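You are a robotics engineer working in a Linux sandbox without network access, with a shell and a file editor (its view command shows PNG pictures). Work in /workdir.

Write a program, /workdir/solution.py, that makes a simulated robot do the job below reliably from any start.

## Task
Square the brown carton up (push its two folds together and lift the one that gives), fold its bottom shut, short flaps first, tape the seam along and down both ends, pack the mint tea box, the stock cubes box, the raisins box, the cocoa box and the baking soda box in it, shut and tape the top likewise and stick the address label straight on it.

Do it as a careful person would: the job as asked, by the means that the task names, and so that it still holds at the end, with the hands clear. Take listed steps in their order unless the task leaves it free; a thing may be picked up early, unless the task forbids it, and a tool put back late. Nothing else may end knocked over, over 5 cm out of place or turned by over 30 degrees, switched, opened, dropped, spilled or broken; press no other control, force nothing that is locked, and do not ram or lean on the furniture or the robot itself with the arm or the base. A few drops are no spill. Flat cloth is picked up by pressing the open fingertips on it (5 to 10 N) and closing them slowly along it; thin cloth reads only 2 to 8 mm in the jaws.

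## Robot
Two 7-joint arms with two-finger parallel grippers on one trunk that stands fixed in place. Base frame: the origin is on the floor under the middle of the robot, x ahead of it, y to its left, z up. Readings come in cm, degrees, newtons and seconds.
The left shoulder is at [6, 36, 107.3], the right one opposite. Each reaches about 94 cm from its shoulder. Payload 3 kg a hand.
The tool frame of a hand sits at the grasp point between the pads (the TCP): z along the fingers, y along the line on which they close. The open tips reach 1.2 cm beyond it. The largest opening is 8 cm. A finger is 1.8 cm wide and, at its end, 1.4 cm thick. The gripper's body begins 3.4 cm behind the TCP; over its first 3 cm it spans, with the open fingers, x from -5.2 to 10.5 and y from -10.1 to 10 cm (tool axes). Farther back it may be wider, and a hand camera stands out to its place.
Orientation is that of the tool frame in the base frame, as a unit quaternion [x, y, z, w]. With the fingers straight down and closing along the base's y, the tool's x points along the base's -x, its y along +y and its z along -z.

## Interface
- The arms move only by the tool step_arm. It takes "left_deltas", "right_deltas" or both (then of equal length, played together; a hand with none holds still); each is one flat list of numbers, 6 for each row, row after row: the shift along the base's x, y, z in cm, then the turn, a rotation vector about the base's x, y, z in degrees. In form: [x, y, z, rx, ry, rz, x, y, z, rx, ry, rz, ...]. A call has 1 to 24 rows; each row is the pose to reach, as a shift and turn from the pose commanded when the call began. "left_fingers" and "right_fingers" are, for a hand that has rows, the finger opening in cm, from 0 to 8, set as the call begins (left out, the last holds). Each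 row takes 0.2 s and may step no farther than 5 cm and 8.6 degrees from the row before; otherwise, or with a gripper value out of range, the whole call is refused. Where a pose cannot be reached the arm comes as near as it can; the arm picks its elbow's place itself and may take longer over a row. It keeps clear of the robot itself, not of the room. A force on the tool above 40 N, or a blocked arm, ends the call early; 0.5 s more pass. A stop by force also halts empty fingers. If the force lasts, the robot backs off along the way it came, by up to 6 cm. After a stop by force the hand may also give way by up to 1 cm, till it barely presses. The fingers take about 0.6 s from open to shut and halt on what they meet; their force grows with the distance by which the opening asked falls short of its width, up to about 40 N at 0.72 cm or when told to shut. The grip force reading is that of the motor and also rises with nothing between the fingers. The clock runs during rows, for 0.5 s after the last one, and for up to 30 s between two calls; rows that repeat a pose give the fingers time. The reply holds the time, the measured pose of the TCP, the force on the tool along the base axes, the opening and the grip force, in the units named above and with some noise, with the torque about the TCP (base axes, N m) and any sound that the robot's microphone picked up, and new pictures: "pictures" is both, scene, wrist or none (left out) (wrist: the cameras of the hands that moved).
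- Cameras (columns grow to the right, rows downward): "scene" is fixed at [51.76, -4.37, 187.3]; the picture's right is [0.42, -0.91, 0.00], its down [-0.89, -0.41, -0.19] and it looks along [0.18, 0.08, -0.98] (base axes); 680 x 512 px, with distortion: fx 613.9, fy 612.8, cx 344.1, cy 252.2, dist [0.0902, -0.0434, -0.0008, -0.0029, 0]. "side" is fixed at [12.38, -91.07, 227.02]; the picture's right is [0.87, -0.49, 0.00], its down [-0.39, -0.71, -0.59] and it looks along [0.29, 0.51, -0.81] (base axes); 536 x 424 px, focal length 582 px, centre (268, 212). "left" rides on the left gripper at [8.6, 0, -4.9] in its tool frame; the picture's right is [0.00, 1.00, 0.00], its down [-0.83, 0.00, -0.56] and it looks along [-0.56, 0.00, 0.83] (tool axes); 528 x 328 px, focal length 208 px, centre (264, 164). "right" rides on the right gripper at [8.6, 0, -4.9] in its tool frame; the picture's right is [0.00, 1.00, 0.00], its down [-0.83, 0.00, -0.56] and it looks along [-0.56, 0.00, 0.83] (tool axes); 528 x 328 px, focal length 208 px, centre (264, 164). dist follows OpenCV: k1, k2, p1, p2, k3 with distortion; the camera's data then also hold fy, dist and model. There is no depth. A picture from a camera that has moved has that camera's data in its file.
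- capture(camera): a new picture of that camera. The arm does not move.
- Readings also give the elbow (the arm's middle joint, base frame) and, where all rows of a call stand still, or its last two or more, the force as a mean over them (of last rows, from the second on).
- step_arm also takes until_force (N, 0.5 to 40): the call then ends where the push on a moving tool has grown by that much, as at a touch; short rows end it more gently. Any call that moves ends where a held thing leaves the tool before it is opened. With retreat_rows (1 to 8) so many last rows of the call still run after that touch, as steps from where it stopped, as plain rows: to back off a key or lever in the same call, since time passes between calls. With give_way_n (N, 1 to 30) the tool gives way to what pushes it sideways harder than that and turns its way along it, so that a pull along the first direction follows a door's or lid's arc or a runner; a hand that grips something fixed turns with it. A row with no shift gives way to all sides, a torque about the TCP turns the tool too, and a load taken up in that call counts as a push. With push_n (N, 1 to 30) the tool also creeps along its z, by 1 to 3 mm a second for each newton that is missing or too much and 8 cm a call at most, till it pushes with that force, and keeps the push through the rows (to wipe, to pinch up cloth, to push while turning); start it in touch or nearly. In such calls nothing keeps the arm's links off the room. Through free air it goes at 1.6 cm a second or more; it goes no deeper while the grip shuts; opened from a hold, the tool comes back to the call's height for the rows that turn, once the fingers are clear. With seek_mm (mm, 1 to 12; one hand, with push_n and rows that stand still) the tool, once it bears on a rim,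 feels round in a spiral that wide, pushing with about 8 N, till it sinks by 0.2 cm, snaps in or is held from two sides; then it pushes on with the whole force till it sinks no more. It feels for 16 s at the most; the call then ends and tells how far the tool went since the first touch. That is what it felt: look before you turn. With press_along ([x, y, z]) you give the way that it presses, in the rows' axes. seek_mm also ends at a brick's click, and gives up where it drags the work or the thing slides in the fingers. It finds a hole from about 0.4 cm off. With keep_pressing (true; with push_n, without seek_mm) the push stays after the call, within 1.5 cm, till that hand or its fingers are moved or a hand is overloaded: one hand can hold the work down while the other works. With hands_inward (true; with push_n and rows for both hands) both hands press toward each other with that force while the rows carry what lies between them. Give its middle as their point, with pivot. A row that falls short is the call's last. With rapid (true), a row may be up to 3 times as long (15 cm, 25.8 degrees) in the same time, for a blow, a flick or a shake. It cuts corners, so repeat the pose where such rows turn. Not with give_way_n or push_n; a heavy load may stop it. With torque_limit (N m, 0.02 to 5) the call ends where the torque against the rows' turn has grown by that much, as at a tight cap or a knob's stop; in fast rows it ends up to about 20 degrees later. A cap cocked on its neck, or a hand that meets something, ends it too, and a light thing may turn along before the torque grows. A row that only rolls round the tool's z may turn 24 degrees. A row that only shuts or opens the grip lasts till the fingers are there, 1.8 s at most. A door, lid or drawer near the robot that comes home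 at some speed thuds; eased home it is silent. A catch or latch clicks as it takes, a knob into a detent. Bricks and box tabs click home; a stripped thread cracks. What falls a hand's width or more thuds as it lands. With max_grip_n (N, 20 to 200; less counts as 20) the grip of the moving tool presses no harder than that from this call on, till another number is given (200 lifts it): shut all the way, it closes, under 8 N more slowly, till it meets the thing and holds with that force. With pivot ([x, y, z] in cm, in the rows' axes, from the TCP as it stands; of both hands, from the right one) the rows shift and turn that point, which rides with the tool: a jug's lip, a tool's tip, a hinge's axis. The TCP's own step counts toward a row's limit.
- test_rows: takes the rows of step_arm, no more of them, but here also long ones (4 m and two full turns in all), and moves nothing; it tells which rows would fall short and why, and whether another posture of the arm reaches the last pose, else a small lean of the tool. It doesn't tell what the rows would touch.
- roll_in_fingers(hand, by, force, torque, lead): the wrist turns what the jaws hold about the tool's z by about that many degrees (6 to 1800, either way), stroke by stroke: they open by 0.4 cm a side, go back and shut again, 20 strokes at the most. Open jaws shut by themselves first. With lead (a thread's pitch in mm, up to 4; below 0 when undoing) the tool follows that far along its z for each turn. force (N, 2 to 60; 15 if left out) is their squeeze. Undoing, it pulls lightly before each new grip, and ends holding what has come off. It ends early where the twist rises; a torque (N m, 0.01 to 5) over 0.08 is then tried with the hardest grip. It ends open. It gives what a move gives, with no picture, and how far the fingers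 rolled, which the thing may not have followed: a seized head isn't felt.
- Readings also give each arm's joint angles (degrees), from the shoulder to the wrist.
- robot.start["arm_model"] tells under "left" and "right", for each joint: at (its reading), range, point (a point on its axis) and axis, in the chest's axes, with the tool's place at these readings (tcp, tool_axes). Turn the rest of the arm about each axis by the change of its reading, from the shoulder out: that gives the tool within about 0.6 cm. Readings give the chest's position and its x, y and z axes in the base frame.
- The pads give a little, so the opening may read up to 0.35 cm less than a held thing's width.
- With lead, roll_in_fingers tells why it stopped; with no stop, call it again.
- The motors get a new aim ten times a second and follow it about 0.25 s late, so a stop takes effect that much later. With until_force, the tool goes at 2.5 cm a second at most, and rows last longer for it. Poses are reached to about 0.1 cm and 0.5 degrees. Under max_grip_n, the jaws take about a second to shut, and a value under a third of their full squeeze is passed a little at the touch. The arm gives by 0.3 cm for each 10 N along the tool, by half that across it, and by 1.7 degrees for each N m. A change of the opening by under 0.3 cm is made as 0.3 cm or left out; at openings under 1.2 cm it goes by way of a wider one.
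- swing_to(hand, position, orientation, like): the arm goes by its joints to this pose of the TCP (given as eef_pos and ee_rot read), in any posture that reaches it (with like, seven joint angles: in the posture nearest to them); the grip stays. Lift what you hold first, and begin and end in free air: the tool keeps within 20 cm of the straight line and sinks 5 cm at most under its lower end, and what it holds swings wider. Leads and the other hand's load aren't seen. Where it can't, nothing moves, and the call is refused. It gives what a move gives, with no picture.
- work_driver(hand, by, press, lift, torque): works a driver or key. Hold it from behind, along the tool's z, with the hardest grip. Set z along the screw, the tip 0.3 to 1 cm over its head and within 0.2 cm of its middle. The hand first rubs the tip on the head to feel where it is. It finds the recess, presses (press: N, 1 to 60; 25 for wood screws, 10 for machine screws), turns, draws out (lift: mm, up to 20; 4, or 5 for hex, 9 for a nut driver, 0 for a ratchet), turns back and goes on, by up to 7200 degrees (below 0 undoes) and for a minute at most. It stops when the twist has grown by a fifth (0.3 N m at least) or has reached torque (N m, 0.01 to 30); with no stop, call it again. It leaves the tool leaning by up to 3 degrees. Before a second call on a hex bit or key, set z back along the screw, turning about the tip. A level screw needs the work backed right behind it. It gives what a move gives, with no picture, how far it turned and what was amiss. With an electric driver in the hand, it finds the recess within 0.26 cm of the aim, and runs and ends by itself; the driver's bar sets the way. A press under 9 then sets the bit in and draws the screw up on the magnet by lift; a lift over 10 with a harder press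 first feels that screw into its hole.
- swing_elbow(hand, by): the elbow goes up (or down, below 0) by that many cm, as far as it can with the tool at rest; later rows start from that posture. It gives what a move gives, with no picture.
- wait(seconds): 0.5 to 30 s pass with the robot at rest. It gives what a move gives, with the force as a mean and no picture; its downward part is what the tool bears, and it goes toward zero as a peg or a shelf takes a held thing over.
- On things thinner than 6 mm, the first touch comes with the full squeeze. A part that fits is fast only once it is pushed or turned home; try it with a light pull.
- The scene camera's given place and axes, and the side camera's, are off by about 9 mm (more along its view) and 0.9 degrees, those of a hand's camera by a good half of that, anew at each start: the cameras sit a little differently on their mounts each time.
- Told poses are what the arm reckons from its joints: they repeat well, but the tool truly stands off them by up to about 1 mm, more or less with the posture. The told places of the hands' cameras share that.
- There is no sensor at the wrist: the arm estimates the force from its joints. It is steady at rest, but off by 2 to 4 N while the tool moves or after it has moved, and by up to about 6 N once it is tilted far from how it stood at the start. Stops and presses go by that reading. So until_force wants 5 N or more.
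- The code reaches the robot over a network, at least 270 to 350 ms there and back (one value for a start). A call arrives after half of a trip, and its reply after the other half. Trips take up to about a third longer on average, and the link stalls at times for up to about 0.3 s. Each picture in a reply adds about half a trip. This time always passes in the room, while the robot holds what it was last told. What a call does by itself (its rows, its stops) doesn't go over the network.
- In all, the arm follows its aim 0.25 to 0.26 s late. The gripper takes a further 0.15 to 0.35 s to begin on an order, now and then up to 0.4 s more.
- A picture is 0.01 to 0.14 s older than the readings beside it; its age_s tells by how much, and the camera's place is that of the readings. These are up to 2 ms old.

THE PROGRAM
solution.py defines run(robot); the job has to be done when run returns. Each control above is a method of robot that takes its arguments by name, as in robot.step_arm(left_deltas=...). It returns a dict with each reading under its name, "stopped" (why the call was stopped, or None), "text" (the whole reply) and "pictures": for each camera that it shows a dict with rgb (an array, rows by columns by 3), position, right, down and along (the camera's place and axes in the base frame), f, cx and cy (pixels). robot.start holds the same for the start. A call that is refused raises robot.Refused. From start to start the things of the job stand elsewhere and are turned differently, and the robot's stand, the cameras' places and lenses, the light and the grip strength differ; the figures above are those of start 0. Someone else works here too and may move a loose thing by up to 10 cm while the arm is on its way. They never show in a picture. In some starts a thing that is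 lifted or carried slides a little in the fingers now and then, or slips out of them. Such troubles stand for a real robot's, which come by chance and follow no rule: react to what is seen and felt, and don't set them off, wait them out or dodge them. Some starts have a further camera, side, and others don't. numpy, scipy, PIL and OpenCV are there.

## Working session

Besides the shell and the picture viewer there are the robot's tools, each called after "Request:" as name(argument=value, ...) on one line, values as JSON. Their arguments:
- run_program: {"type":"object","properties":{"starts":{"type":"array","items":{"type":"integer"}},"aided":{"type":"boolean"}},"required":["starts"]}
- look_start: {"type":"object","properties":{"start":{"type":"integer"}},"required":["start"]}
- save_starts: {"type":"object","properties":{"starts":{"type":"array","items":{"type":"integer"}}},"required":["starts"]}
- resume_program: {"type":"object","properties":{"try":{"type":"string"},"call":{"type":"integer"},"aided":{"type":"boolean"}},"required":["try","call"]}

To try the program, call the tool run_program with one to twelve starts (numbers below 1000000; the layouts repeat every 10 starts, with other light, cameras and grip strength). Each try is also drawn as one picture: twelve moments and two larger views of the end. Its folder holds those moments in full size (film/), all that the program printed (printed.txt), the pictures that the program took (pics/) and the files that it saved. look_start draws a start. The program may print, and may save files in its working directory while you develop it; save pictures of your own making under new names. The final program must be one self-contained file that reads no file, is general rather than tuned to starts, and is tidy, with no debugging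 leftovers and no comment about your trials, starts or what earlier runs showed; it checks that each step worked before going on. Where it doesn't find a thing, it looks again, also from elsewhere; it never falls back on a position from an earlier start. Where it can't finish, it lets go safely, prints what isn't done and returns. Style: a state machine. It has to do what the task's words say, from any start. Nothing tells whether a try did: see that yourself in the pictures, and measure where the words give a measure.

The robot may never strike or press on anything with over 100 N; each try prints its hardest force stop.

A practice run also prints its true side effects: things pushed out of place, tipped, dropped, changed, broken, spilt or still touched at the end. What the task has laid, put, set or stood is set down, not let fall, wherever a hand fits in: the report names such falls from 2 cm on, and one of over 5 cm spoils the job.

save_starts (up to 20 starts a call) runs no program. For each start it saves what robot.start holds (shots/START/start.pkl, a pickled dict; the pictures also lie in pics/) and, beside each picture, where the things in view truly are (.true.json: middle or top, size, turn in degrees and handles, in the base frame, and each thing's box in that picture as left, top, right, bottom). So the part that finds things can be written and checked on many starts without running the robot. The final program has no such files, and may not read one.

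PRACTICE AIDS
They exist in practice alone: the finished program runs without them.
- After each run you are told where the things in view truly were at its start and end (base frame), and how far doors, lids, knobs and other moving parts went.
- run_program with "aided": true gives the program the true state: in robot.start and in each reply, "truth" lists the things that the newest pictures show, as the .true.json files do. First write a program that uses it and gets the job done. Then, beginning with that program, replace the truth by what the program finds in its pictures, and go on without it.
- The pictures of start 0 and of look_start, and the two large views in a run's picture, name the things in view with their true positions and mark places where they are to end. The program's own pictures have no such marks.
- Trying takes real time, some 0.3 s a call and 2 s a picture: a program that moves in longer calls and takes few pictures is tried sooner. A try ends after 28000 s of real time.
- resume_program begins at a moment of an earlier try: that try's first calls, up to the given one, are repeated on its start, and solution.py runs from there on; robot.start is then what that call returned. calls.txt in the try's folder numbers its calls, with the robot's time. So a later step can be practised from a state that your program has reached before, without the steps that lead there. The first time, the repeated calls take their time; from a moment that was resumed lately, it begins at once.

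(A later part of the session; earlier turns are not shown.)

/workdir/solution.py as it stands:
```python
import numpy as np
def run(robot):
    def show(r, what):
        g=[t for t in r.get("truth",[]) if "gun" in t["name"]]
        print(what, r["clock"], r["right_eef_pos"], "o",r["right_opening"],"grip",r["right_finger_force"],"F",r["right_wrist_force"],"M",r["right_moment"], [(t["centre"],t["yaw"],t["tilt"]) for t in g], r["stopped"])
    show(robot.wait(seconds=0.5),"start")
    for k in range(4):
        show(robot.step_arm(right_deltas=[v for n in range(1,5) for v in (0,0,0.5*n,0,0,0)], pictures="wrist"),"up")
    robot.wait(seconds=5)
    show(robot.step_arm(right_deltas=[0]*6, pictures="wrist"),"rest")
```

```bash
cd /workdir; sed -n 1,330p src/e_job.py
```

```text
# ----------------------------------------------------------------------------------------------------------- the job

STEPS = ("square the carton up", "fold its bottom shut", "tape its bottom", "pack the boxes", "fold its top shut",
         "tape its top", "stick the label on")
TRIES = 4
SEAM = -12
LABEL_PLACE = pose((0, 3.4, TOP))
GUN_GRASP, GUN_OPENING = pose((5.6, 0, 0), DOWN), 4.2
PRESS, TAIL = 0.35, 4.9
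PACK_LEAN = 26
HOVER = 8
END = LONG / 2 + CARD
STACKS = {"mint tea": 1, "stock cubes": -1, "raisins": -1, "cocoa": 1, "baking soda": -1}
LABEL_PITCH = 42
SPREAD_OPEN = (-48, -22, -48, -22)
Held = collections.namedtuple("Held", "thing origin width opening")
PARKED = {hand: pose((36, 34 * side, 106), DOWN) for hand, side in SIDES.items()}
PARKED_POSTURE = [0, -46, 0, 161, 0, 66, 0]
TAPING_POSTURE = {"right": [2, 44, 19, 70, 92, 54, 63]}
HOLDING_POSTURE = [14, 28, 0, 108, 77, 54, -135]


def inward_of(flap):
    return turn(Z, 90 * flap) @ Y


def leaning(flap, lean, camera):
    """Fingers down with the camera to this side, and the wrist leant out over a flap's hinge."""
    return turn(np.cross(inward_of(flap), Z), lean) @ axes(-Z, camera)


def flap_contact(flap, angle, reach, face=1):
    """A point on a flap's outer (1) or inner (-1) face and the normal there, in the carton's frame."""
    inward = inward_of(flap)
    hinge = -inward * (WIDE, LONG)[flap % 2] / 2 + Z * (LONG_HINGE, SHORT_HINGE)[flap % 2]
    outside = Z * sin(angle) - inward * cos(angle)
    return hinge + reach * (inward * sin(angle) + Z * cos(angle)) + outside * CARD * (face > 0), face * outside


def level_slope(corner):
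    """The slope of the lower long wall at which both folds of a half-opened carton are equally high."""
    return np.degrees(np.arctan2(WIDE * sin(corner), LONG + WIDE * cos(corner)))


def on_folds(corner, slope, squeeze, slide=0.0, sink=0.0, lean=(0, 0)):
    """Both hands on the folds of a carton that is being opened, in the frame of the flat carton on the table."""
    low = np.array([0, (WIDE - LONG) / 2 + slide, CARD - sink])
    out = Y * (0.3 * sin(corner / 2) - squeeze)
    left = low + LONG * np.array([0, cos(slope), sin(slope)]) + out
    right = low + WIDE * np.array([0, -cos(corner - slope), sin(corner - slope)]) - out
    upright = {"left": axes(-Z, Y), "right": turn(Z, -70) @ DOWN}
    tilt = {"left": turn(X, -lean[0]), "right": turn(X, lean[1])}
    return {"left": pose(left + tilt["left"] @ [0, 0.9, 1.0], tilt["left"] @ upright["left"]),
            "right": pose(right + tilt["right"] @ [0, -1.32, 0.5], tilt["right"] @ upright["right"])}


def gun_at(x, height, tilt):
    """The tape gun with its roller over the seam, this high above the top; tilt 0 points it straight down."""
    R = axes(-Y, sin(tilt) * X - cos(tilt) * Z)
    return pose(np.array([x, 0, TOP + height]) - R @ ROLLER, R)


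def on_long_walls(turned, squeeze, lift):
    """Both hands on the long walls of a carton that is being turned over, in the frame of its place on the table."""
    height = np.interp(turned, [0, 180], [BOTTOM_UP - 1.6, UPRIGHT + 1.6]) - TABLE + lift
    hands = {}
    for hand, side in SIDES.items():
        R = turn(Y, turned) @ axes(-side * Y, -Z) @ turn(Y, np.interp(turned, [0, 180], [36, -30]))
        hands[hand] = tip_on(R, np.array([0, side * (WIDE / 2 + CARD - squeeze), height]), side * Y)
    return hands


def on_label(past, height):
    """The hand with its fingertips this far past the label's near end and this high above it, in the label's frame."""
    R = turn(Y, -LABEL_PITCH) @ axes(-Z, -Y)
    return pose(np.array([past - LABEL_LONG / 2, 0, height]) - TIP * R[:, 2], R)


def ways_of(frame, stances):
    return {hand: [frame @ stance[hand] for stance in stances] for hand in stances[0]}


def goals_of(frame, stance):
    return {hand: frame @ T for hand, T in stance.items()}


class Job:
    """Each state is a method that does one step, checks it and returns the next state."""

    def __init__(self, robot):
        self.arms = Arms(robot)
        self.lenses = {camera: np.zeros(7) for camera in ("scene",) + HANDS}
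        self.carton = Carton([70, 4, 0, 2, 0, 0, 0, 0])
        self.gun, self.label = Gun([66, -25, 0]), Label([66, -38, 0])
        self.boxes = [Box(name, [72, 30, 0]) for name in BOXES]
        self.packed, self.held, self.steps = [], {}, list(STEPS)
        self.edge = self.left_limit = self.spot = self.gun_grasp = self.gun_home = None

    # Looking

    def view(self, camera):
        picture = self.arms.robot.capture(camera=camera)["pictures"][camera]
        return View(picture, self.lenses[camera], self.arms.solids(forearms=camera == "scene"))

    def things(self):
        return [self.carton, self.gun, self.label] + self.boxes

    def obstacles(self, *but):
        return [solid for thing in self.things() if thing not in but for solid in thing.solids()]

    def floor(self):
        """A height at which a hand passes over everything."""
        return np.vstack(self.obstacles())[:, 2].max() + 2.5

    def travel(self, goals, **options):
        self.arms.travel(goals, self.floor(), **options)

    def park(self, *hands):
        """Takes hands out of the way, and their arms back to an easy posture if they have drifted from it."""
        self.travel({hand: PARKED[hand] for hand in hands or HANDS})
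        for hand in hands or HANDS:
            if hand not in self.held and np.abs(self.arms.read(hand, "joint angles") - PARKED_POSTURE).max() > 22:
                self.arms.swing(hand, PARKED[hand], PARKED_POSTURE)

    def views_from(self, target, stations):
        """The views of hands that look at the target from these azimuths (each to its own side), elevations and distances."""
        goals = {}
        for hand, (azimuth, elevation, away) in stations.items():
            tries = (view_pose(target, SIDES[hand] * (azimuth + by), elevation - by / 4, away + by / 5) for by in range(0, 80, 10))
            goals[hand] = next((T for T in tries if self.arms.reaches(hand, T)), None)
        goals = {hand: self.arms.raised(hand, T, self.floor()) for hand, T in goals.items() if T is not None}
        self.travel(goals)
        return [self.view(hand) for hand in goals]

    def look_for(self, thing, views, hands, radius=14):
        """Finds a thing in these views, or else from above and from other sides."""
        taken = self.carton.solids() + self.gun.solids() if thing in self.boxes else []
        if locate(thing, views, radius, taken):
            return
        self.park()
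        views = [self.view("scene")]
        for station in (None, (160, 55, 34), (110, 45, 34)):
            if station:
                views += self.views_from(thing.pose()[:3, 3], {hand: station for hand in hands})
            if locate(thing, views[::-1], 28, taken):
                return
        raise Trouble(f"the {thing.name} is not to be seen")

    def look_at_carton(self, corner=3.0, flaps=(6, 6, 6, 6)):
        """Measures the carton from both sides; corner and flaps say how far those angles may be from the expected."""
        self.carton.spread[3:] = corner, *flaps
        middle = self.carton.pose()[:3, 3]
        views = self.views_from(middle, {hand: (120 + side * self.carton.numbers[2], 42, 36) for hand, side in SIDES.items()})
        views.insert(0, self.view("scene"))
        self.look_for(self.carton, views, HANDS)
        return views

    def approach_carton(self, stance, **options):
        """Takes the hands to a stance at the carton and makes sure from there that the carton has stayed in its place."""
        self.travel(stance(), **options)
        if fit(self.carton.shape, self.carton.numbers, self.carton.spread / 20, [self.view("scene")], reaches=(3, 3))[1] < LIKELY:
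            self.look_at_carton()
            self.travel(stance(), **options)

    def take_carton(self):
        """Presses both hands on the standing carton's long walls; returns how far on_long_walls has turned for that."""
        turned = 180 * (self.carton.height == UPRIGHT)
        like = dict.fromkeys(HANDS, HOLDING_POSTURE + turned * np.eye(7)[6])
        self.park()
        self.approach_carton(lambda: goals_of(self.flat_frame(), on_long_walls(turned, -3, 0.1)), opening=8, like=like)
        for hand in HANDS:
            self.arms.lift_elbow(hand)
        self.arms.move(goals_of(self.flat_frame(), on_long_walls(turned, -0.3, 0)), step=1, hold=2)
        self.arms.move(goals_of(self.flat_frame(), on_long_walls(turned, 0.4, 0)), step=0.4, hold=3)
        return turned

    def bring_carton_back(self):
        """Slides the standing carton back to its spot if it has left it."""
        if np.max(np.divide(gap(self.flat_frame(), self.flat_frame(self.spot)), (2.5, 7))) > 1:
            turned = self.take_carton()
            self.arms.move(ways_of(np.eye(4), [goals_of(blend(self.flat_frame(), self.flat_frame(self.spot), share), on_long_walls(turned, 0.4, 0.1))
                                               for share in np.linspace(0, 1, 6)]), step=1, degrees=2, hold=2)
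            self.carton.numbers[:3] = self.spot
            self.arms.move(goals_of(self.flat_frame(), on_long_walls(turned, -4, 0.1)), step=1.5)
            self.look_at_carton()

    def flat_frame(self, numbers=None):
        return level(*(self.carton.numbers if numbers is None else numbers)[:3], TABLE)

    # Holding

    def take(self, hand, thing, width, opening):
        """Shuts the fingers on a thing of this width and notes where it came from."""
        T = self.arms.aim[hand]
        self.held[hand] = Held(thing, T, width, opening)
        self.arms.load[hand] = [apply(np.linalg.inv(T), solid) for solid in thing.solids()]
        self.arms.grip(hand, 0)
        expect(self.holds(hand), f"the {thing.name} is not in the fingers")

    def holds(self, hand):
        return abs(self.arms.read(hand, "opening") - self.held[hand].width) < min(0.6, self.held[hand].width - 0.08)

    def let_go(self, hand):
        self.arms.load[hand] = []
        self.arms.grip(hand, self.held.pop(hand).opening)

    def set_down(self, hand, T):
        """Carries what the hand holds to this pose of the hand, lowers it until it stands, lets go and rises."""
        self.travel({hand: shifted(T, Z * 3)}, step=3.5, degrees=7)
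        expect(self.holds(hand), f"the {self.held[hand].thing.name} has left the fingers")
        self.arms.touch(hand, shifted(T, -Z * 1.5), step=0.2, force=7)
        self.let_go(hand)
        self.arms.shift([hand], Z * 5, step=2)

    # Boxes

    def grasps(self, box, packing):
        """Poses of the left hand round a box, in its frame, with their openings. For packing it is taken by its ends."""
        for lean in (PACK_LEAN,) if packing else (0, 15, 28, 40, 50, -15):
            for quarter in (1, 3) if packing else range(4):
                R = turn(Z, 90 * quarter) @ turn(Y, -lean) @ axes(-Z, X)
                tips = turn(Z, 90 * quarter) @ [-0.6 * packing, 0, box.size[2] / 2 - min(1.8, box.size[2] - 1.3)]
                yield pose(tips - TIP * R[:, 2], R), min(box.size[1 - quarter % 2] + 2, 8)

    def can_take(self, T, opening, obstacles):
        above = shifted(T, Z * HOVER)
        return (apply(T, np.vstack(hand_solids(opening)))[:, 2].min() > TABLE + 0.4 and self.arms.reaches("left", T, above)
                and clearance(hand_at(opening, T, above), obstacles) > 0.5)

    def usable_grasps(self, box, packing, obstacles, numbers=None):
        return (grasp for grasp in self.grasps(box, packing) if self.can_take(box.pose(numbers) @ grasp[0], grasp[1], obstacles))

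    def pick(self, box, grasp, opening):
        """Looks at the box from just above and takes it, unless it turns out to stand elsewhere."""
        before = box.pose()
        self.travel({"left": shifted(before @ grasp, Z * HOVER)}, opening=opening)
        self.look_for(box, [self.view("left")], ["left"])
        if np.max(np.divide(gap(before, box.pose()), (1.5, 10))) > 1 or gap(self.arms.aim["left"], before @ grasp)[0] > HOVER + 1:
            return False
        T = box.pose() @ grasp
        self.arms.move({"left": [shifted(T, Z * 5), shifted(T, Z * 3)]}, step=2)
        expect(not self.arms.touch("left", T, step=0.6, force=10), f"the fingers do not get round the {box.name} box")
        self.take("left", box, np.abs(grasp[:3, 1]) @ box.size, opening)
        self.arms.shift(["left"], Z * 5, step=2)
        return True

    def move_aside(self, box, keep_out):
        """Sets a box down clear of the solids to keep out of, and where the hand can take it for packing."""
        others, opened = self.obstacles(box), self.opened_carton().solids()
        later = self.obstacles(box, self.carton) + opened
        places = [np.array([x, y, 0]) for x in np.arange(self.edge + 6, 86, 2.0) for y in np.arange(self.left_limit, self.spot[1] + 18, -2.0)]
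        places.sort(key=lambda place: np.hypot(*(place - box.numbers)[:2]) - 2 * min(place[1] - self.spot[1], 28))
        grasps = list(self.usable_grasps(box, False, others))
        expect(grasps, f"the {box.name} box cannot be reached")
        for room, place, yaw in itertools.product((3, 1), places, (0, 180, 45, -135, -45, 135, 90, -90)):
            numbers = place + [0, 0, yaw]
            if clearance(box.solids(numbers), others + keep_out) > room and any(self.usable_grasps(box, True, later, numbers)):
                for grasp, opening in grasps:
                    if self.can_take(box.pose(numbers) @ grasp, opening, others):
                        if self.pick(box, grasp, opening):
                            self.set_down("left", box.pose(numbers) @ grasp)
                            box.numbers = numbers
                        return
        raise Trouble(f"there is no room for the {box.name} box")

    # The tape gun

    def look_at_gun(self):
        """Takes the right hand over the gun's handle and measures the gun from there."""
        for _ in range(3):
            before = self.gun.pose()
            self.travel({"right": before @ shifted(GUN_GRASP, Z * 12)}, opening=GUN_OPENING)
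            view = self.view("right")
            self.look_for(self.gun, [view], ["right"])
            if gap(before, self.gun.pose())[0] < 1.5 and gap(self.arms.aim["right"], before @ GUN_GRASP)[0] < 13:
                return
        raise Trouble("the tape gun does not stay in its place")

    def free_place(self, numbers):
        """The nearest place for the gun at which the hand has room to take it deep in the fingers."""
        others = self.obstacles(self.gun)
        moves = sorted((np.array([x, y, 0]) for x in np.arange(-9, 9.5) for y in np.arange(-9, 9.5)), key=np.linalg.norm)
        for by in moves:
            T = self.gun.pose(numbers + by) @ GUN_GRASP
            room = hand_at(GUN_OPENING, T, shifted(T, Z * HOVER))
            if clearance(room + self.gun.solids(numbers + by), others) > 0.8 or (not by.any() and clearance(room, others) > 0.3):
                return numbers + by
        raise Trouble("there is no room for the hand at the tape gun")

    def grip_gun(self, grasp):
        T = self.gun.pose() @ grasp
        self.arms.move({"right": shifted(T, Z * 3.5)}, step=2.5)
        expect(not self.arms.touch("right", T, step=0.6, force=10), "the fingers do not get round the gun's handle")
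        self.take("right", self.gun, 2.2, GUN_OPENING)

    def slide_gun(self, numbers):
        """Slides the gun over the table by the top of its handle, where the hand's body passes over the feeder."""
        grasp = shifted(GUN_GRASP, Z * 1.5)
        self.grip_gun(grasp)
        self.arms.move({"right": self.gun.pose(numbers) @ grasp}, step=0.6, degrees=3)
        self.let_go("right")
        self.gun.numbers = numbers.copy()
        self.arms.shift(["right"], Z * 5, step=2)

    # The flat carton

    def opened_carton(self):
        return Carton([*self.spot, 90, *SPREAD_OPEN], UPRIGHT)

    def opening_room(self, numbers):
        """The room that the flat carton takes up on its way to this place, and the hands at its folds there."""
        frame, slab = self.flat_frame(numbers), centred(HIGH + 2 * FLAP, LONG + WIDE, 1.5) + Z * 0.75
        room = [np.vstack([apply(self.flat_frame(), slab), apply(frame, slab)])]
        for stance in (on_folds(2, 0, -1.2), on_folds(98, 0.5, 0, slide=-11, lean=(38, 8))):
            room += hand_at(4, frame @ stance["left"]) + hand_at(0, frame @ stance["right"])
        return room

    def opening_place(self):
        """The place for the flat carton that needs the least moving about."""
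        here = self.carton.numbers[:3]
        fixed = self.gun.solids() + self.label.solids()
        places = [here] + [np.array([x, y, 0]) for x in np.arange(self.spot[0], 72, 2.0) for y in np.arange(-6, 20, 2.0)]
        margin = min(1, clearance(self.opening_room(here)[:1], fixed) - 0.2)
        best, least = None, np.inf
        for place in sorted(places, key=lambda place: np.hypot(*(place - here)[:2])):
            moved = place is not here
            cost = np.hypot(*(place - here)[:2]) + abs(place[2]) / 2 + 4 * moved
            if cost < least and abs(place[2]) < 10 and place[1] > -7:
                room = self.opening_room(place)
```

```bash
cd /workdir; sed -n 331,740p src/e_job.py
```

```text
                if clearance(room[1:], fixed) > 0.6 + 0.6 * moved and clearance(room[:1], fixed) >= margin:
                    cost += 12 * sum(clearance(box.solids(), room) < 1 for box in self.boxes)
                    best, least = (place, cost) if cost < least else (best, least)
        expect(best is not None, "there is no room to open the carton")
        return best

    # States

    def survey(self):
        """Finds the flat carton, sets the cameras right by it, and finds everything else."""
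        for lens in self.lenses.values():
            lens[:] = 0
        self.arms.travel(PARKED, 100, opening=8)
        views = [self.view("scene")]
        places = search(views[0], self.carton.shape, self.carton.numbers, 25, self.carton.turns)
        if places:
            self.carton.numbers = places[0][0]
        middle = self.carton.pose()[:3, 3]
        near, beside, above = (165, 50, 36), (100, 36, 40), (135, 68, 30)
        for stations in ((near, beside), (beside, near), (beside, above), (above, beside)):
            views += self.views_from(middle, dict(zip(HANDS, stations)))
        if not places:
            self.look_for(self.carton, views[::-1], HANDS, radius=25)
        for reaches in ((20, 20, 14, 14, 9, 9, 6), (4, 3, 3)):
            for hand in HANDS:
                centre_on_fingers([view for view in views if view.lens is self.lenses[hand]])
            self.carton.numbers, support = fit(self.carton.shape, self.carton.numbers, self.carton.spread, views, self.lenses, reaches)
        expect(support > SURE, "the views of the flat carton do not agree")
        for thing in self.things()[1:]:
            self.look_for(thing, views[:1], ["left" if thing in self.boxes else "right"], radius=27)
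        self.edge = front_edge(views[0], self.things())
        self.left_limit = max(box.numbers[1] for box in self.boxes)
        self.spot = np.array([max(min(self.edge + 13, 64), self.edge + 9.5), max(self.gun.numbers[1] + 22, -1), SEAM])
        return self.make_room

    def make_room(self):
        """Moves the boxes aside that stand in the carton's way, or that the open carton would hide."""
        for _ in range(2 * len(self.boxes)):
            work = apply(level(*self.spot, TABLE), block((-16, 20), (-13, 14), (0, 20)))
            keep_out = self.opening_room(self.opening_place()) + [work]
            hidden = self.opened_carton().solids()
            in_the_way = [box for box in self.boxes if clearance(box.solids(), keep_out) < 1 or not any(self.usable_grasps(box, False, hidden))]
            if not in_the_way:
                return self.slide_flat
            self.move_aside(max(in_the_way, key=lambda box: any(self.usable_grasps(box, False, self.obstacles(box)))), keep_out)
        raise Trouble("boxes are still in the way")

    def slide_flat(self):
        """Slides the flat carton to where both hands get at its folds."""
        place = self.opening_place()
        if np.array_equal(place, self.carton.numbers[:3]):
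            return self.square_up

        def stance(numbers, height):
            return goals_of(self.flat_frame(numbers), {hand: pose((-2, 11.5 * side, height + 2.2 - 0.1 * side), axes(-Z, side * Y))
                                                       for hand, side in SIDES.items()})

        self.approach_carton(lambda: stance(self.carton.numbers, 8), opening=0)
        start = self.carton.numbers[:3]
        self.arms.move(stance(start, 1.4), step=2)
        self.arms.move(stance(start, 0), step=0.5, hold=2)
        self.arms.move(ways_of(np.eye(4), [stance(start + share * (place - start), 0) for share in (0.25, 0.5, 0.75, 1)]), step=1, degrees=2)
        self.arms.shift(HANDS, Z * 6)
        self.carton.numbers[:3] = place
        self.look_at_carton(corner=0.1, flaps=(0.1,) * 4)
        return self.make_room

    def square_up(self):
        """Pushes the folds together, lifts the left one, bends the carton past square and lays it on a long wall."""
        self.approach_carton(lambda: goals_of(shifted(self.flat_frame(), Z * 8), on_folds(2, 0, -1.2)), opening={"left": 4, "right": 0})
        frame = self.flat_frame()

        def opened(corner):
            return on_folds(corner, max(13, level_slope(corner)), squeeze=np.interp(corner, [15, 40], [0.6, 0.1]),
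                            slide=np.interp(corner, [40, 125], [0, -11]), sink=np.interp(corner, [20, 50], [0, 0.8]),
                            lean=(np.interp(corner, [50, 125], [0, 38]), np.interp(corner, [50, 125], [0, 18])))

        def laid(share):
            corner = 102 - 4 * share
            hands = on_folds(corner, level_slope(corner) * (1 - share) + 0.5 * share, 0.2, -11, 0.8 * (1 - share), (38, 18 - 10 * share))
            return {"left": shifted(hands["left"], Z * max(2.3 - hands["left"][2, 3], 0)), "right": shifted(hands["right"], -Z * 0.8 * share)}

        gently = dict(step=1.2, degrees=4)
        self.arms.move(goals_of(frame, on_folds(2, 0, -1.2)), step=2.5)
        self.arms.move(goals_of(frame, on_folds(2, 0, 0.6)), hold=2, **gently)
        self.arms.move(ways_of(frame, [on_folds(2 + slope, slope, 0.6) for slope in (0.5, 1, 2, 3, 5, 7, 9, 11, 13)]), **gently)
        self.arms.move(ways_of(frame, [opened(corner) for corner in range(18, 133, 3)]), **gently)
        self.arms.wait(12)
        self.arms.move(ways_of(frame, [opened(132) | on_folds(corner, level_slope(corner), 0.2, -11, 0.8, (38, 18)) for corner in range(126, 101, -6)]
                               + [laid(share) for share in np.linspace(0, 1, 12)[1:]]), hold=2, **gently)
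        self.arms.shift(["right"], frame[:3, :3] @ [0, -4, 1], step=1.5)
        self.arms.shift(["left"], frame[:3, :3] @ [0, 2, 4], step=1.5)
        self.carton.numbers[:4] = *apply(frame, [0, -3.5, 0])[:2], self.carton.numbers[2], 90
        self.look_at_carton(corner=12)
        expect(abs(self.carton.numbers[3] - 90) < 15, "the carton is not square")
        return self.stand_up

    def stand_up(self):
        """Takes the lying carton by a flap and stands it on its place, bottom up."""
        def grasp():
            x, y, _ = WIDE / 2 * np.array([cos(self.carton.numbers[3]), sin(self.carton.numbers[3]), 0])
            return pose((x, y + CARD / 2, 10.3), axes(-Z, X))

        self.park("left")
        self.approach_carton(lambda: {"right": self.carton.pose() @ shifted(grasp(), Z * 6)}, opening=3.5)
        lying, held = self.carton.pose(), grasp()
        self.arms.move({"right": lying @ held}, step=2)
        self.take("right", self.carton, CARD, 3.5)

        def at(x, y, height, pitch, yaw):
            return pose((x, y, height), turn(Z, yaw) @ turn(Y, pitch) @ LYING) @ held

        x, y, _ = self.spot
        near = min(x, 62)
        self.arms.shift(["right"], Z * 6, step=1.5)
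        self.arms.move({"right": [at(near, y, 89, 0, 0), at(near, y, 90.5, 30, 0), at(near, y, 90.5, 60, 0), at(near, y, 89, 90, 0)]}, step=2, degrees=6)
        self.arms.move({"right": [at(near + share * (x - near), y, 88.5, 90, share * (SEAM - 90)) for share in (0.25, 0.5, 0.75, 1)]}, degrees=6)
        self.arms.move({"right": at(x, y, BOTTOM_UP - 0.05, 90, SEAM - 90)}, step=0.5, hold=2)
        self.let_go("right")
        self.arms.shift(["right"], Z * 6)
        self.carton = Carton([*self.spot, self.carton.numbers[3], 0, 0, 0, 0], BOTTOM_UP)
        self.look_at_carton(corner=6)
        self.done("square the carton up")
        return self.fold_short_flaps

    def fold_short_flaps(self):
        """Bends both short flaps well past level and holds them there, so that they stay about level."""
        def stance(angle, back=0.0):
            hands = {}
            for hand, flap in (("right", 1), ("left", 3)):
                point, normal = flap_contact(flap, angle, np.interp(angle, [-10, 0, 45, 90, 135], [6.8, 6.2, 5.0, 3.8, 3.9]))
                leans = (leaning(flap, lean, SIDES[hand] * Y) for lean in range(15, -41, -5))
                hands[hand] = self.arms.first_reached(hand, (
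                    self.carton.pose() @ tip_on(R, point + back * normal, normal, 8, np.sign(R[:, 1] @ inward_of(flap))) for R in leans))
            return hands

        def hover():
            return {hand: shifted(T, Z * 5) for hand, T in stance(first, 2).items()}

        first = min(self.carton.numbers[5], self.carton.numbers[7], 0)
        self.approach_carton(hover, opening=8)
        self.arms.move(stance(first, 2), step=2.5)
        self.arms.move(ways_of(np.eye(4), [stance(angle) for angle in [*np.arange(first, 152, 10), 156, 163]]), step=1.5, degrees=5)
        self.arms.wait(8)
        self.carton.numbers[[5, 7]] = 95
        self.arms.move(ways_of(np.eye(4), [stance(angle) for angle in range(150, 79, -10)] + [hover()]), step=2, degrees=5)
        self.look_at_carton()
        return self.fold_long_flaps

    def fold_long_flaps(self):
        """Folds both long flaps shut and holds them there, so that they stay more than half shut."""
        def stance(angle, back=0.0):
            hands = {}
            for hand, flap in (("right", 0), ("left", 2)):
                point, normal = flap_contact(flap, angle, 4.5)
                hands[hand] = self.carton.pose() @ tip_on(leaning(flap, 35, -inward_of(flap)), point + back * normal, normal, 6)
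            return hands

        first = min(self.carton.numbers[4], self.carton.numbers[6], 0)
        self.approach_carton(lambda: {hand: shifted(T, Z * 7) for hand, T in stance(first, 3).items()}, opening=6)
        self.arms.move(stance(first, 3), step=2.5)
        self.arms.move(ways_of(np.eye(4), [stance(angle) for angle in [*np.arange(first, 91, 10), 95]]), step=1.5, hold=2)
        self.arms.wait(5)
        self.arms.move({hand: shifted(self.arms.aim[hand], self.carton.pose()[:3, :3] @ [0, 5 * side, 9]) for hand, side in SIDES.items()}, step=2)
        self.carton.numbers[[4, 6]] = 52
        self.look_at_carton(flaps=(15, 0.1, 15, 0.1))
        expect(min(self.carton.numbers[[4, 6]]) > 40, "the long flaps stand too far open")
        self.done("fold its top shut" if self.carton.height == UPRIGHT else "fold its bottom shut")
        return self.take_gun

    def take_gun(self):
        """Takes the tape gun deep in the fingers, after sliding it out from beside the label's feeder if need be."""
        self.bring_carton_back()
        self.park()
        self.look_at_gun()
        if self.gun_home is None:
            self.gun_home = self.gun.numbers.copy()
        for _ in range(2):
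            free = self.free_place(self.gun.numbers)
            if not np.array_equal(free, self.gun.numbers):
                self.slide_gun(free)
                self.look_at_gun()
        self.grip_gun(GUN_GRASP)
        self.gun_grasp = GUN_GRASP
        self.arms.shift(["right"], Z * 8, step=2)
        return self.tape

    def tape(self):
        """Rolls the tape up the far end, along the seam and down the near end while the left hand holds the carton."""
        def gun(*place):
            return self.carton.pose() @ gun_at(*place) @ self.gun_grasp

        def roll(*places, **options):
            self.arms.move({"right": [gun(*place) for place in places]}, **options)

        def feel(*place):
            """Moves the roller toward a place until it meets the carton; returns where it is then."""
            expect(self.arms.touch("right", gun(*place), step=0.1, force=6), "the roller does not meet the carton")
            return apply(np.linalg.inv(self.carton.pose()) @ self.arms.aim["right"] @ np.linalg.inv(self.gun_grasp), ROLLER)

        def holding(place, height, aside=0):
            R, x, y = place
            return self.carton.pose() @ tip_on(R, np.array([x, y + aside, TOP + height]), Z, 4)

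        near, beside, middle = (turn(Y, -15) @ DOWN, -9, 0), (turn(X, -45) @ axes(-Z, Y), 6, 5), (DOWN, 3, 0)
        self.approach_carton(lambda: {"right": gun(END + 5, 4, 0)}, step=3, degrees=6, like=TAPING_POSTURE)
        self.arms.lift_elbow("right")
        self.travel({"left": holding(near, 7)}, opening=4)
        self.arms.move({"left": holding(near, -0.5)}, step=1, hold=2)

        roll((END + 4, -TAIL, 0), step=2)
        roll((END + 1.75, -TAIL, 0), step=1, hold=2)
        roll((END + 0.2, -TAIL, 0), step=0.3, hold=2)
        roll((END + 0.2, 0, 0), step=0.6, hold=2)
        roll((END + 0.6, 1, 3), (END + 0.2, 2.0, 6), (END - 1, 2.2, 8), step=0.6, degrees=3, hold=2)

        self.gun_grasp = shifted(self.gun_grasp, X * (TOP + ROLLER_RADIUS - feel(END - 1, -0.5, 8)[2]))
        top = ROLLER_RADIUS - PRESS
        roll((END - 1, top, 8), (END - 7, top, 8), step=0.6, hold=2)
        self.arms.move({"left": [holding(near, 4), holding(near, 4, 18), holding(beside, 5, 12), holding(beside, 2)]})
        self.arms.lift_elbow("left")
        self.arms.move({"left": holding(beside, -0.8)}, step=0.7, hold=2)
        roll((END - 12, top, 0), (0.3 - END, top, 0), step=0.8, degrees=2, hold=2)
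        roll((-END - 0.8, 1.6, 15), (-END - 2, 0.9, 40), (-END - 2.3, -0.9, 80), step=3, degrees=6)

        self.arms.move({"left": [holding(beside, 4), holding(middle, 4), holding(middle, 1)]}, opening=6.5, hold=1)
        self.arms.move({"left": holding(middle, -0.6)}, step=0.7, hold=2)
        wall = feel(0.7 - END, -0.9, 80)[0]
        roll((wall + PRESS, -0.9, 80), (wall + PRESS, -TAIL, 80), step=0.5, hold=2)
        roll((wall + 0.2, -TAIL, 58), (wall + 0.1, -TAIL, 35), step=3, degrees=6)
        roll((-END - 11, -TAIL, 35), step=2)
        self.arms.move({"left": [holding(middle, 5), holding(middle, 8, 22)]})
        self.carton.numbers[4:] = 90
        return self.return_gun

    def return_gun(self):
        """Lays the gun back where it was found."""
        self.gun.numbers = self.free_place(self.gun_home)
        self.set_down("right", self.gun.pose() @ self.gun_grasp)
        if not np.array_equal(self.gun.numbers, self.gun_home):
            self.slide_gun(self.gun_home)
        self.gun_home = None
        return self.check_tape

    def check_tape(self):
        """Looks at the seam and at both ends, and has them taped again where tape is missing."""
        views = self.look_at_carton(flaps=(15, 0.1, 15, 0.1))
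        expect(min(self.carton.numbers[[4, 6]]) > 72, "the long flaps are not shut")
        self.carton.numbers[4:] = 90
        for hand, other, flap in (("left", "right", 3), ("right", "left", 1)):
            out = -inward_of(flap)
            poses = (self.carton.pose() @ pose(Z * (TOP + 8) + out * (END + 1), leaning(flap, lean, out)) for lean in range(0, -41, -5))
            self.park(other)
            self.travel({hand: self.arms.first_reached(hand, poses)}, opening=8)
            views.append(self.view(hand))
        expect(not bare_places(self.carton, views), "tape is missing")
        self.done("tape its top" if self.carton.height == UPRIGHT else "tape its bottom")
        return self.take_label if self.carton.height == UPRIGHT else self.turn_over

    def turn_over(self):
        """Holds the carton between both hands, lifts it and rolls it over its ends."""
        self.bring_carton_back()
        self.take_carton()
        frame = self.flat_frame()
        lifts = [(0, 2), (20, 5), *[(turned, 7.5) for turned in range(45, 136, 15)], (150, 7), (165, 5), (180, 2)]
        self.arms.move(ways_of(frame, [on_long_walls(turned, 0.4, lift) for turned, lift in lifts]), step=2, degrees=5, hold=2)
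        self.arms.move(goals_of(frame, on_long_walls(180, 0.4, 0)), step=0.5, hold=2)
        self.arms.move(goals_of(frame, on_long_walls(180, -4, 0.1)), step=1.5)
        self.carton = Carton([*self.carton.numbers[:3], 180 - self.carton.numbers[3], 0, 0, 0, 0], UPRIGHT)
        self.look_at_carton()
        return self.spread_flaps

    def spread_flaps(self):
        """Bends the top flaps outward, so that the hand fits in with a box."""
        def stance(flaps, angle, back=0.0):
            hands = {}
            for hand, flap in zip(("right", "left"), flaps):
                point, normal = flap_contact(flap, angle, 5.3, face=-1)
                leans = (leaning(flap, lean, -X if flap % 2 else -inward_of(flap)) for lean in range(20, -41, -5))
                hands[hand] = self.arms.first_reached(hand, (self.carton.pose() @ tip_on(R, point + back * normal, normal) for R in leans))
            return hands

        for flaps, last in (((0, 2), -80), ((1, 3), -42)):
            first = max(*self.carton.numbers[4:][list(flaps)], 0)
            self.approach_carton(lambda: {hand: shifted(T, Z * 6) for hand, T in stance(flaps, first, 2).items()}, opening=0)
            self.arms.move(stance(flaps, first, 2), step=2)
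            self.arms.move(ways_of(np.eye(4), [stance(flaps, angle) for angle in np.linspace(first, last, 8)]), step=1.5, degrees=5)
            self.arms.wait(4)
            self.arms.move(ways_of(np.eye(4), [stance(flaps, 0.7 * last), stance(flaps, 0.45 * last, 1)]), step=1.5, degrees=5)
            self.carton.numbers[4:][list(flaps)] = 0.58 * last
        self.look_at_carton(flaps=(12,) * 4)
        expect(np.all(self.carton.numbers[4:] < (-30, -6, -30, -6)), "the flaps do not stay open")
        self.park("right")
        return self.pack

    def pack(self):
        """Puts the next box on one of two stacks in the carton's middle, where the short flaps pass them."""
        box = self.boxes[0]
        grasp, opening = next(self.usable_grasps(box, True, self.obstacles(box)), (None, None))
        if grasp is None:
            self.move_aside(box, [])
            return self.pack
        if not self.pick(box, grasp, opening):
            return self.pack
        side = STACKS[box.name]
        below = sum(other.size[2] for other in self.packed if STACKS[other.name] == side)
        place = self.carton.pose() @ level(0, 3.3 * side, 0 if grasp[1, 0] * side > 0 else 180, CARD - TOP + below + box.size[2] / 2)
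        self.set_down("left", place @ grasp)
        self.packed.append(self.boxes.pop(0))
        if self.boxes:
            return self.pack
        self.done("pack the boxes")
        self.look_at_carton()
        return self.fold_short_flaps

    def take_label(self):
        """Pinches the end of the label that stands out from its feeder and peels it off."""
        self.park()
        for _ in range(3):
            before = self.label.pose()
            self.travel({"right": before @ on_label(-2, 6)}, opening=3)
            self.look_for(self.label, [self.view("right")], ["right"])
            if gap(before, self.label.pose())[0] < 1.5:
                break
        T = self.label.pose()
        self.arms.move({"right": [T @ on_label(-2, 3), T @ on_label(-1.5, 1.2), T @ on_label(1.6, 0.1)]}, step=1)
        self.arms.grip("right", 0)
        self.arms.move({"right": [T @ on_label(1.6, 1.5), T @ on_label(1.6, 5)]}, step=0.5)
        self.arms.move({"right": T @ on_label(-2, 14)}, step=1)
        return self.lay_label

    def lay_label(self):
        """Sets the label's far end on the carton, rolls the rest down and lets go."""
        self.approach_carton(lambda: {"right": self.carton.pose() @ LABEL_PLACE @ on_label(1.8, 12)})
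        place = self.carton.pose() @ LABEL_PLACE
        self.arms.move({"right": [place @ on_label(*at) for at in ((4.5, 8), (4.3, 6.5), (3.2, 5), (2.6, 3.5), (2.2, 2.2))]}, step=0.5, hold=2)
        self.arms.grip("right", 2)
        self.arms.move({"right": place @ on_label(-3, 2.8)}, step=0.5)
        self.arms.move({"right": place @ on_label(-8, 8)}, step=2)
        return self.press_label

    def press_label(self):
        """Finds the label on the carton and presses it on from end to end."""
        views = self.look_at_carton(flaps=(0.1,) * 4)
        place = self.carton.pose() @ LABEL_PLACE
        label = Label([*place[:2, 3], yaw_of(place)], place[2, 3])
        expect(locate(label, views, 8, []), "the label is not on the carton")

        def touch(x, height):
            return label.pose() @ pose((x, 0, TIP + height), DOWN)

        self.travel({"right": touch(5, 2)}, opening=3)
        for x in np.linspace(5, -5, 7):
            self.arms.move({"right": [touch(x, 1), touch(x, 0.2), touch(x, -0.5)]}, step=0.8, hold=3)
            self.arms.move({"right": touch(x, 1)}, step=0.8)
        expect(abs(wrap(label.numbers[2] - yaw_of(place))) < 8, "the label is not straight")
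        self.done("stick the label on")
        return None

    # The machine

    def done(self, step):
        self.steps = [other for other in self.steps if other != step]

    def clear_hands(self):
        """Puts back what the hands hold and takes them away from the work."""
        self.arms.aim = {hand: self.arms.at(hand) for hand in HANDS}
        for hand in list(self.held):
            if self.holds(hand):
                self.set_down(hand, self.held[hand].origin)
            else:
                self.let_go(hand)
        self.park()

    def state_after_trouble(self, state):
        """Looks at how the carton stands now and returns the state to go on with."""
        if state in (self.survey, self.make_room, self.pack):
            return state
        self.look_at_carton(corner=12, flaps=(20,) * 4)
        if not self.carton.height:
            return self.stand_up if abs(self.carton.numbers[3] - 90) < 15 else self.make_room
        if state in (self.fold_long_flaps, self.take_gun, self.tape, self.return_gun, self.check_tape):
            return self.take_gun if min(self.carton.numbers[[4, 6]]) > 40 else self.fold_long_flaps
        return state

    def run(self, state=None):
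        state, troubles = state or self.survey, collections.Counter()
        try:
            while state:
                try:
                    state = state()
                except Trouble as trouble:
                    print(f"{state.__name__}: {trouble}")
                    troubles[state.__name__] += 1
                    self.clear_hands()
                    expect(troubles[state.__name__] < TRIES, "too many tries")
                    state = self.state_after_trouble(state)
            self.clear_hands()
        except Trouble as trouble:
            print(f"Giving up: {trouble}")
        print(f"Not done: {'; '.join(self.steps)}" if self.steps else "The carton is packed, taped and labelled.")


def run(robot):
    Job(robot).run()
```

```bash
cd /workdir/dev; cat build.py; cat st.sh lg.sh; for r in 052_start16 052_start19 052_start15; do echo $r; ./st.sh $r; done
```

```text
#!/usr/bin/env python3
"""build.py [final] | [resume=run:call] [stop=a,b] [start=name] [patch=code] [quiet]"""
import sys,glob,re,base64,zlib,py_compile
src=''.join(open(f).read() for f in sorted(glob.glob('/workdir/src/[a-z]_*.py')))
o=dict(a.split('=',1) if '=' in a else (a,1) for a in sys.argv[1:])
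if o.get('patch','').startswith('@'): o['patch']=open(o['patch'][1:]).read()
if 'final' not in o:
    states=re.findall(r'    def (\w+)\(self\):',src[src.index('    # States'):src.index('    # The machine')])
    res=''
    if 'resume' in o:
        run,call=o['resume'].split(':')
        f=sorted(glob.glob(f'/workdir/runs/{run}*/state_{int(call):03d}_*.pkl') if call.isdigit() else glob.glob(f'/workdir/runs/{run}*/state_*_{call}.pkl'))[-1]
        print(f); res=base64.b64encode(zlib.compress(open(f,'rb').read())).decode()
    import pickle; src+=f"\nMODEL={pickle.load(open('/workdir/shots/1/start.pkl','rb'))['arm_model']!r}"
    src+=f"\nSTATES_={states!r}\nRESUME={res!r}\nSTOP={o.get('stop','').split(',')!r}\nSTART={o.get('start')!r}\nPATCH={o.get('patch','')!r}\nVERBOSE={'quiet' not in o}\n"+open('/workdir/dev/hook.py').read()
open('/workdir/solution.py','w').write(src); py_compile.compile('/workdir/solution.py',doraise=True)
#!/bin/bash
# st.sh run : states and troubles
for d in /workdir/runs/$1*; do echo -n "$(basename $d): "; awk '/^#[0-9]+ /{n=substr($1,2)+0} /^== /{printf "%s@%d ",$2,n} /^!! /{printf "[!!%d] ",n}' $d/log.txt; echo; done
#!/bin/bash
# lg.sh run(048_start0) from-call to-call [width] [q] : compact log
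awk -v a=$2 -v b=$3 '/^#[0-9]+ /{n=substr($1,2)+0} n>=a&&n<=b' /workdir/runs/$1*/log.txt | grep -v " capture " | grep -v "^   carton" | sed -E 's/ t=[0-9.]+//; s/step_arm //; s/ +/ /g; s/\[ /[/g; s/left_fingers/lf/; s/right_fingers/rf/; s/stops so far: [0-9]+ ;//; s/\((left|right) hand\): the force on the tool changed.*/TOUCH/; s/out of reach, approached as far as the arm can/OOR/; s/the commanded pose.*//; s/ n=[0-9]+//g; s/\. /.0 /g; s/\(1 is at the shoulder\)//' | sed -E "s/ o=[0-9.]+//g; s/\\.0 \\]/.0]/g" | ( case "$5" in q) sed -E 's/ M=\[[^]]*\]//g';; m) sed -E 's/ q=\[[^]]*\]//g';; *) sed -E 's/ [qM]=\[[^]]*\]//g';; esac ) | cut -c1-${4:-220}
052_start16
052_start16: survey@0 make_room@14 slide_flat@24 make_room@34 slide_flat@34 square_up@34 stand_up@50 fold_short_flaps@69 fold_long_flaps@79 take_gun@89 tape@104 return_gun@131 check_tape@142 [!!152] take_gun@157 tape@172 return_gun@199 check_tape@210 [!!221] take_gun@226 tape@241 return_gun@268 check_tape@279 [!!290] take_gun@295 tape@325 return_gun@352 check_tape@363 [!!374] 
052_start19
052_start19: survey@0 make_room@14 slide_flat@14 make_room@24 slide_flat@24 square_up@24 stand_up@40 fold_short_flaps@59 fold_long_flaps@69 take_gun@79 tape@94 return_gun@121 check_tape@132 [!!142] take_gun@147 tape@162 return_gun@189 check_tape@201 [!!213] take_gun@218 tape@233 return_gun@260 check_tape@272 [!!284] take_gun@289 tape@319 return_gun@346 check_tape@357 [!!368] 
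052_start15
052_start15: survey@0 make_room@14 slide_flat@24 make_room@34 slide_flat@34 square_up@34 stand_up@50 fold_short_flaps@69 fold_long_flaps@79 take_gun@89 tape@104 return_gun@131 check_tape@142 [!!152] take_gun@157 tape@172 return_gun@199 check_tape@210 [!!221] take_gun@226 tape@241 return_gun@268 check_tape@279 turn_over@290 spread_flaps@324 pack@353 pack@363 pack@373 [!!375] pack@377 [!!379] pack@380 [!!382] pack@383 [!!385] 
```

```bash
cd /workdir/dev; cat hook.py; cat vo.py; cat sh.py; cat ed.py
```

```text
# ---- development only
import sys, pickle, base64, time, traceback, zlib
np.set_printoptions(precision=1, suppress=True, linewidth=200)
class Proxy:
    def __init__(self, robot, calls=0):
        self.r, self.calls, self.start, self.Refused, self.truth = robot, calls, robot.start, robot.Refused, {}
        self.log = open("log.txt", "w")
    def __getattr__(self, name):
        f = getattr(self.r, name)
        def g(**kw):
            try: out = f(**kw)
            except self.Refused as e:
                self.calls += 1; self.log.write(f"#{self.calls} {name} REFUSED {e}\n"); raise
            self.calls += 1
            for t in out.get("truth", []) or []: self.truth[t["name"]] = t
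            s = f"#{self.calls} {name} " + " ".join(f"{k}={v}" for k, v in kw.items() if "deltas" not in k and k not in ("position", "orientation", "like"))
            if name != "capture":
                s += f" t={out['clock']}"
                for h in HANDS:
                    if h + "_deltas" in kw or kw.get("hand") == h or name == "wait":
                        s += f" |{h[0]} n={len(kw.get(h + '_deltas', [])) // 6} p={np.array(out[h+'_eef_pos'])} F={np.array(out[h+'_wrist_force'])} M={np.round(out[h+'_moment'],2).tolist()} o={out[h+'_opening']} q={np.round(out[h+'_joint angles']).astype(int).tolist()}"
                s += " " + " ; ".join(l[:200] for l in out["text"].split("\n") if l and not l.startswith(("clock", "left_", "right_", "chest", "left joints", "right joints")))
            self.log.write(s + "\n"); self.log.flush()
            return out
        return g
_view = Job.view
def view(self, camera):
    P = self.arms.robot
    picture = P.capture(camera=camera)["pictures"][camera]
    solids = self.arms.solids(forearms=camera == "scene")
    pickle.dump(dict(picture=picture, camera=camera, solids=solids, lens=self.lenses[camera].copy(), truth=dict(P.truth), job=frozen(self)), open(f"view_{P.calls:03d}.pkl", "wb"))
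    return View(picture, self.lenses[camera], solids)
Job.view = view
_fit = fit
def fit(shape, guess, spread, views, *a, **k):
    out = _fit(shape, guess, spread, views, *a, **k)
    if PROXY: PROXY.log.write(f"    fit {getattr(getattr(shape, '__self__', None), 'name', '?')} {len(views)} views {np.array(guess)} -> {out[0]} {out[1]:.2f}\n")
    return out
def frozen(o):
    if isinstance(o, (Job, Thing, Arms, Kinematics)):
        return ("obj", type(o).__name__, {k: frozen(v) for k, v in o.__dict__.items() if k not in ("robot", "reply")})
    if isinstance(o, Held): return ("held", o.thing.name, o[1:])
    if isinstance(o, list): return [frozen(v) for v in o]
    if isinstance(o, dict): return {k: frozen(v) for k, v in o.items()}
    return o
def thawed(o):
    if isinstance(o, tuple) and len(o) == 3 and isinstance(o[0], str) and o[0] == "obj":
        t = object.__new__(globals()[o[1]]); t.__dict__.update({k: thawed(v) for k, v in o[2].items()}); return t
    if isinstance(o, list): return [thawed(v) for v in o]
    if isinstance(o, dict): return {k: thawed(v) for k, v in o.items()}
    return o
PROXY = None
class Halt(BaseException): pass
def watch(name):
    method = getattr(Job, name)
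    def state(self):
        P = self.arms.robot
        pickle.dump((name, P.calls, frozen(self)), open(f"state_{P.calls:03d}_{name}.pkl", "wb"))
        if name in STOP and P.calls > FIRST: raise Halt
        P.log.write(f"== {name}\n"); t0 = time.process_time()
        try:
            return method(self)
        except Trouble as e:
            P.log.write(f"!! {e}\n"); raise
        finally:
            flaps = {"".join(w[0] for w in n.split()[2:]): round(t["now"]) for n, t in P.truth.items() if "now" in t and "carton" in n}
            P.log.write(f"   carton {self.carton.numbers} {flaps} cpu {time.process_time() - t0:.1f}\n")
    state.__name__, state.__doc__ = name, method.__doc__
    setattr(Job, name, state)
for _name in STATES_: watch(_name)
def run(robot):
    global PROXY, FIRST
    if RESUME:
        name, FIRST, job = pickle.loads(zlib.decompress(base64.b64decode(RESUME)))
        PROXY = Proxy(robot, FIRST); job = thawed(job)
        job.arms.robot, job.arms.reply = PROXY, robot.start
        if "clock" not in robot.start: job.arms.reply = robot.wait(seconds=0.5); PROXY.calls += 1
        job.held = {h: Held(next(t for t in job.things() if t.name == v[1]), *v[2]) for h, v in job.__dict__.get("held", {}).items()}
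        name = START or name
        PROXY.start = dict(job.arms.reply, arm_model=MODEL); fresh = Job(PROXY)
        job.arms.kinematics = fresh.arms.kinematics
        for a, b in [(job, fresh), (job.arms, fresh.arms), (job.gun, fresh.gun), (job.label, fresh.label), (job.carton, fresh.carton)] + [(box, Box(box.name, box.numbers)) for box in job.boxes + job.packed]:
            for k, v in b.__dict__.items(): a.__dict__.setdefault(k, v)
    else:
        PROXY = Proxy(robot); job, name, FIRST = Job(PROXY), "survey", 0
    try:
        exec(PATCH, globals() | dict(job=job))
        job.run(getattr(job, name))
    except Halt: print("halted")
    except Exception: print(' < '.join(f'{f.name}:{f.line[:60]}' for f in traceback.extract_tb(sys.exc_info()[2])[::-1][:5]), repr(sys.exc_info()[1]))
import pickle,glob,json,sys,time
from PIL import Image
for f in sorted(glob.glob('/workdir/src/[a-e]_*.py')): exec(compile(open(f).read(),f,'exec'))
np.set_printoptions(precision=2, suppress=True, linewidth=200)
def save(im,f='/workdir/v/a.png'): Image.fromarray(np.clip(np.asarray(im),0,255).astype(np.uint8)).save(f)
def tool(r,h): return pose(r[h+'_eef_pos'],Rotation.from_quat(r[h+'_ee_rot']).as_matrix())
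def solids(r): return [apply(tool(r,h),s) for h in ('left','right') for s in hand_solids(r[h+'_opening'])]
def views_of(run,lens,pat='*'):
    out=[]
    for f in sorted(glob.glob(f'/workdir/runs/{run}/snap_{pat}.pkl')):
        s=pickle.load(open(f,'rb')); cam=list(s['pictures'])[0]
        if cam=='side': continue
        v=View(s['pictures'][cam],lens[cam],solids(s['reading'])); v.cam=cam; v.truth={t['name']:t for t in s.get('truth',[])}; out.append(v)
    return out
def draw(v,shape,k=1.5,reach=4,crop=False):
    im=cv2.resize(np.clip(v.rgb*(0.6+0.4*v.open_pixels()[...,None]),0,255).astype(np.uint8),None,fx=k,fy=k,interpolation=cv2.INTER_CUBIC)
    pts,edge,clear=v.edges(shape,reach)
    at=v.project(along_edges(np.vstack([c for c,_ in shape]),pts))
    for a,e,c in zip(at,edge,clear):
        d=np.linalg.norm(a-e)
        cv2.circle(im,tuple(int(x*16) for x in a*k-0.5),20,(0,255,0) if c and d<1.5 else (255,0,0),-1,cv2.LINE_AA,4)
        if c and d>0.7: cv2.line(im,tuple(int(x*16) for x in a*k-0.5),tuple(int(x*16) for x in (a+(e-a)*4)*k-0.5),(0,255,255),1,cv2.LINE_AA,4)
    if crop and len(at):
        lo=np.maximum(at.min(0)*k-25,0).astype(int); hi=(at.max(0)*k+25).astype(int); im=im[lo[1]:hi[1],lo[0]:hi[0]]
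    return im
def sheet(ims,cols=3,f='/workdir/v/a.png'):
    h=max(i.shape[0] for i in ims); w=max(i.shape[1] for i in ims)
    M=np.zeros((-(-len(ims)//cols)*h,cols*w,3),np.uint8)
    for k,i in enumerate(ims): M[k//cols*h:k//cols*h+i.shape[0],k%cols*w:k%cols*w+i.shape[1]]=i
    save(M,f)
def newlens(): return {c:np.zeros(7) for c in ('scene','left','right')}
def thawed(o):
    if isinstance(o, tuple) and len(o) == 3 and isinstance(o[0], str) and o[0] == "obj":
        t = object.__new__(globals()[o[1]]); t.__dict__.update({k: thawed(v) for k, v in o[2].items()}); return t
    if isinstance(o, list): return [thawed(v) for v in o]
    if isinstance(o, dict): return {k: thawed(v) for k, v in o.items()}
    return o
def getview(run,n):
    d=pickle.load(open(glob.glob(f'/workdir/runs/{run}*/view_{n:03d}.pkl')[0],'rb'))
    v=View(d['picture'],d['lens'],d['solids']); v.truth=d['truth']; v.job=thawed(d['job']); v.cam=d['camera']; return v
def getstate(run,name,k=-1): return thawed(pickle.load(open(sorted(glob.glob(f'/workdir/runs/{run}*/state_*_{name}.pkl'))[k],'rb'))[2])
exec(open('/workdir/dev/vo.py').read())
run=sys.argv[1]; ns=sorted(int(f[-7:-4]) for f in glob.glob(f'/workdir/runs/{run}*/view_*.pkl'))
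a=sys.argv[2]
ns=[n for n in ns if int(a.split('-')[0])<=n<=int(a.split('-')[1])] if '-' in a else [int(n) for n in a.split(',')]
k=float(sys.argv[3]) if len(sys.argv)>3 else 0.75
vs=[getview(run,n) for n in ns]; print([(n,v.cam) for n,v in zip(ns,vs)])
sheet([cv2.resize(np.clip(v.rgb if v.cam!='scene' else v.rgb[90:418,80:608],0,255).astype(np.uint8),None,fx=k,fy=k,interpolation=cv2.INTER_AREA if k<1 else cv2.INTER_CUBIC) for v in vs],cols=int(sys.argv[4]) if len(sys.argv)>4 else 3)
import glob
def ed(old,new,count=1):
    hits=[f for f in glob.glob('/workdir/src/*.py') if old in open(f).read()]
    assert len(hits)==1,(hits,old[:60])
    s=open(hits[0]).read(); assert count==0 or s.count(old)==count,(s.count(old),old[:60])
    open(hits[0],'w').write(s.replace(old,new))
def between(a,b,new):
    hits=[f for f in glob.glob('/workdir/src/*.py') if a in open(f).read()]
    assert len(hits)==1,(hits,a)
    s=open(hits[0]).read(); i=s.index(a); j=s.index(b,i+1) if b else len(s)
    open(hits[0],'w').write(s[:i]+new+s[j:])
```

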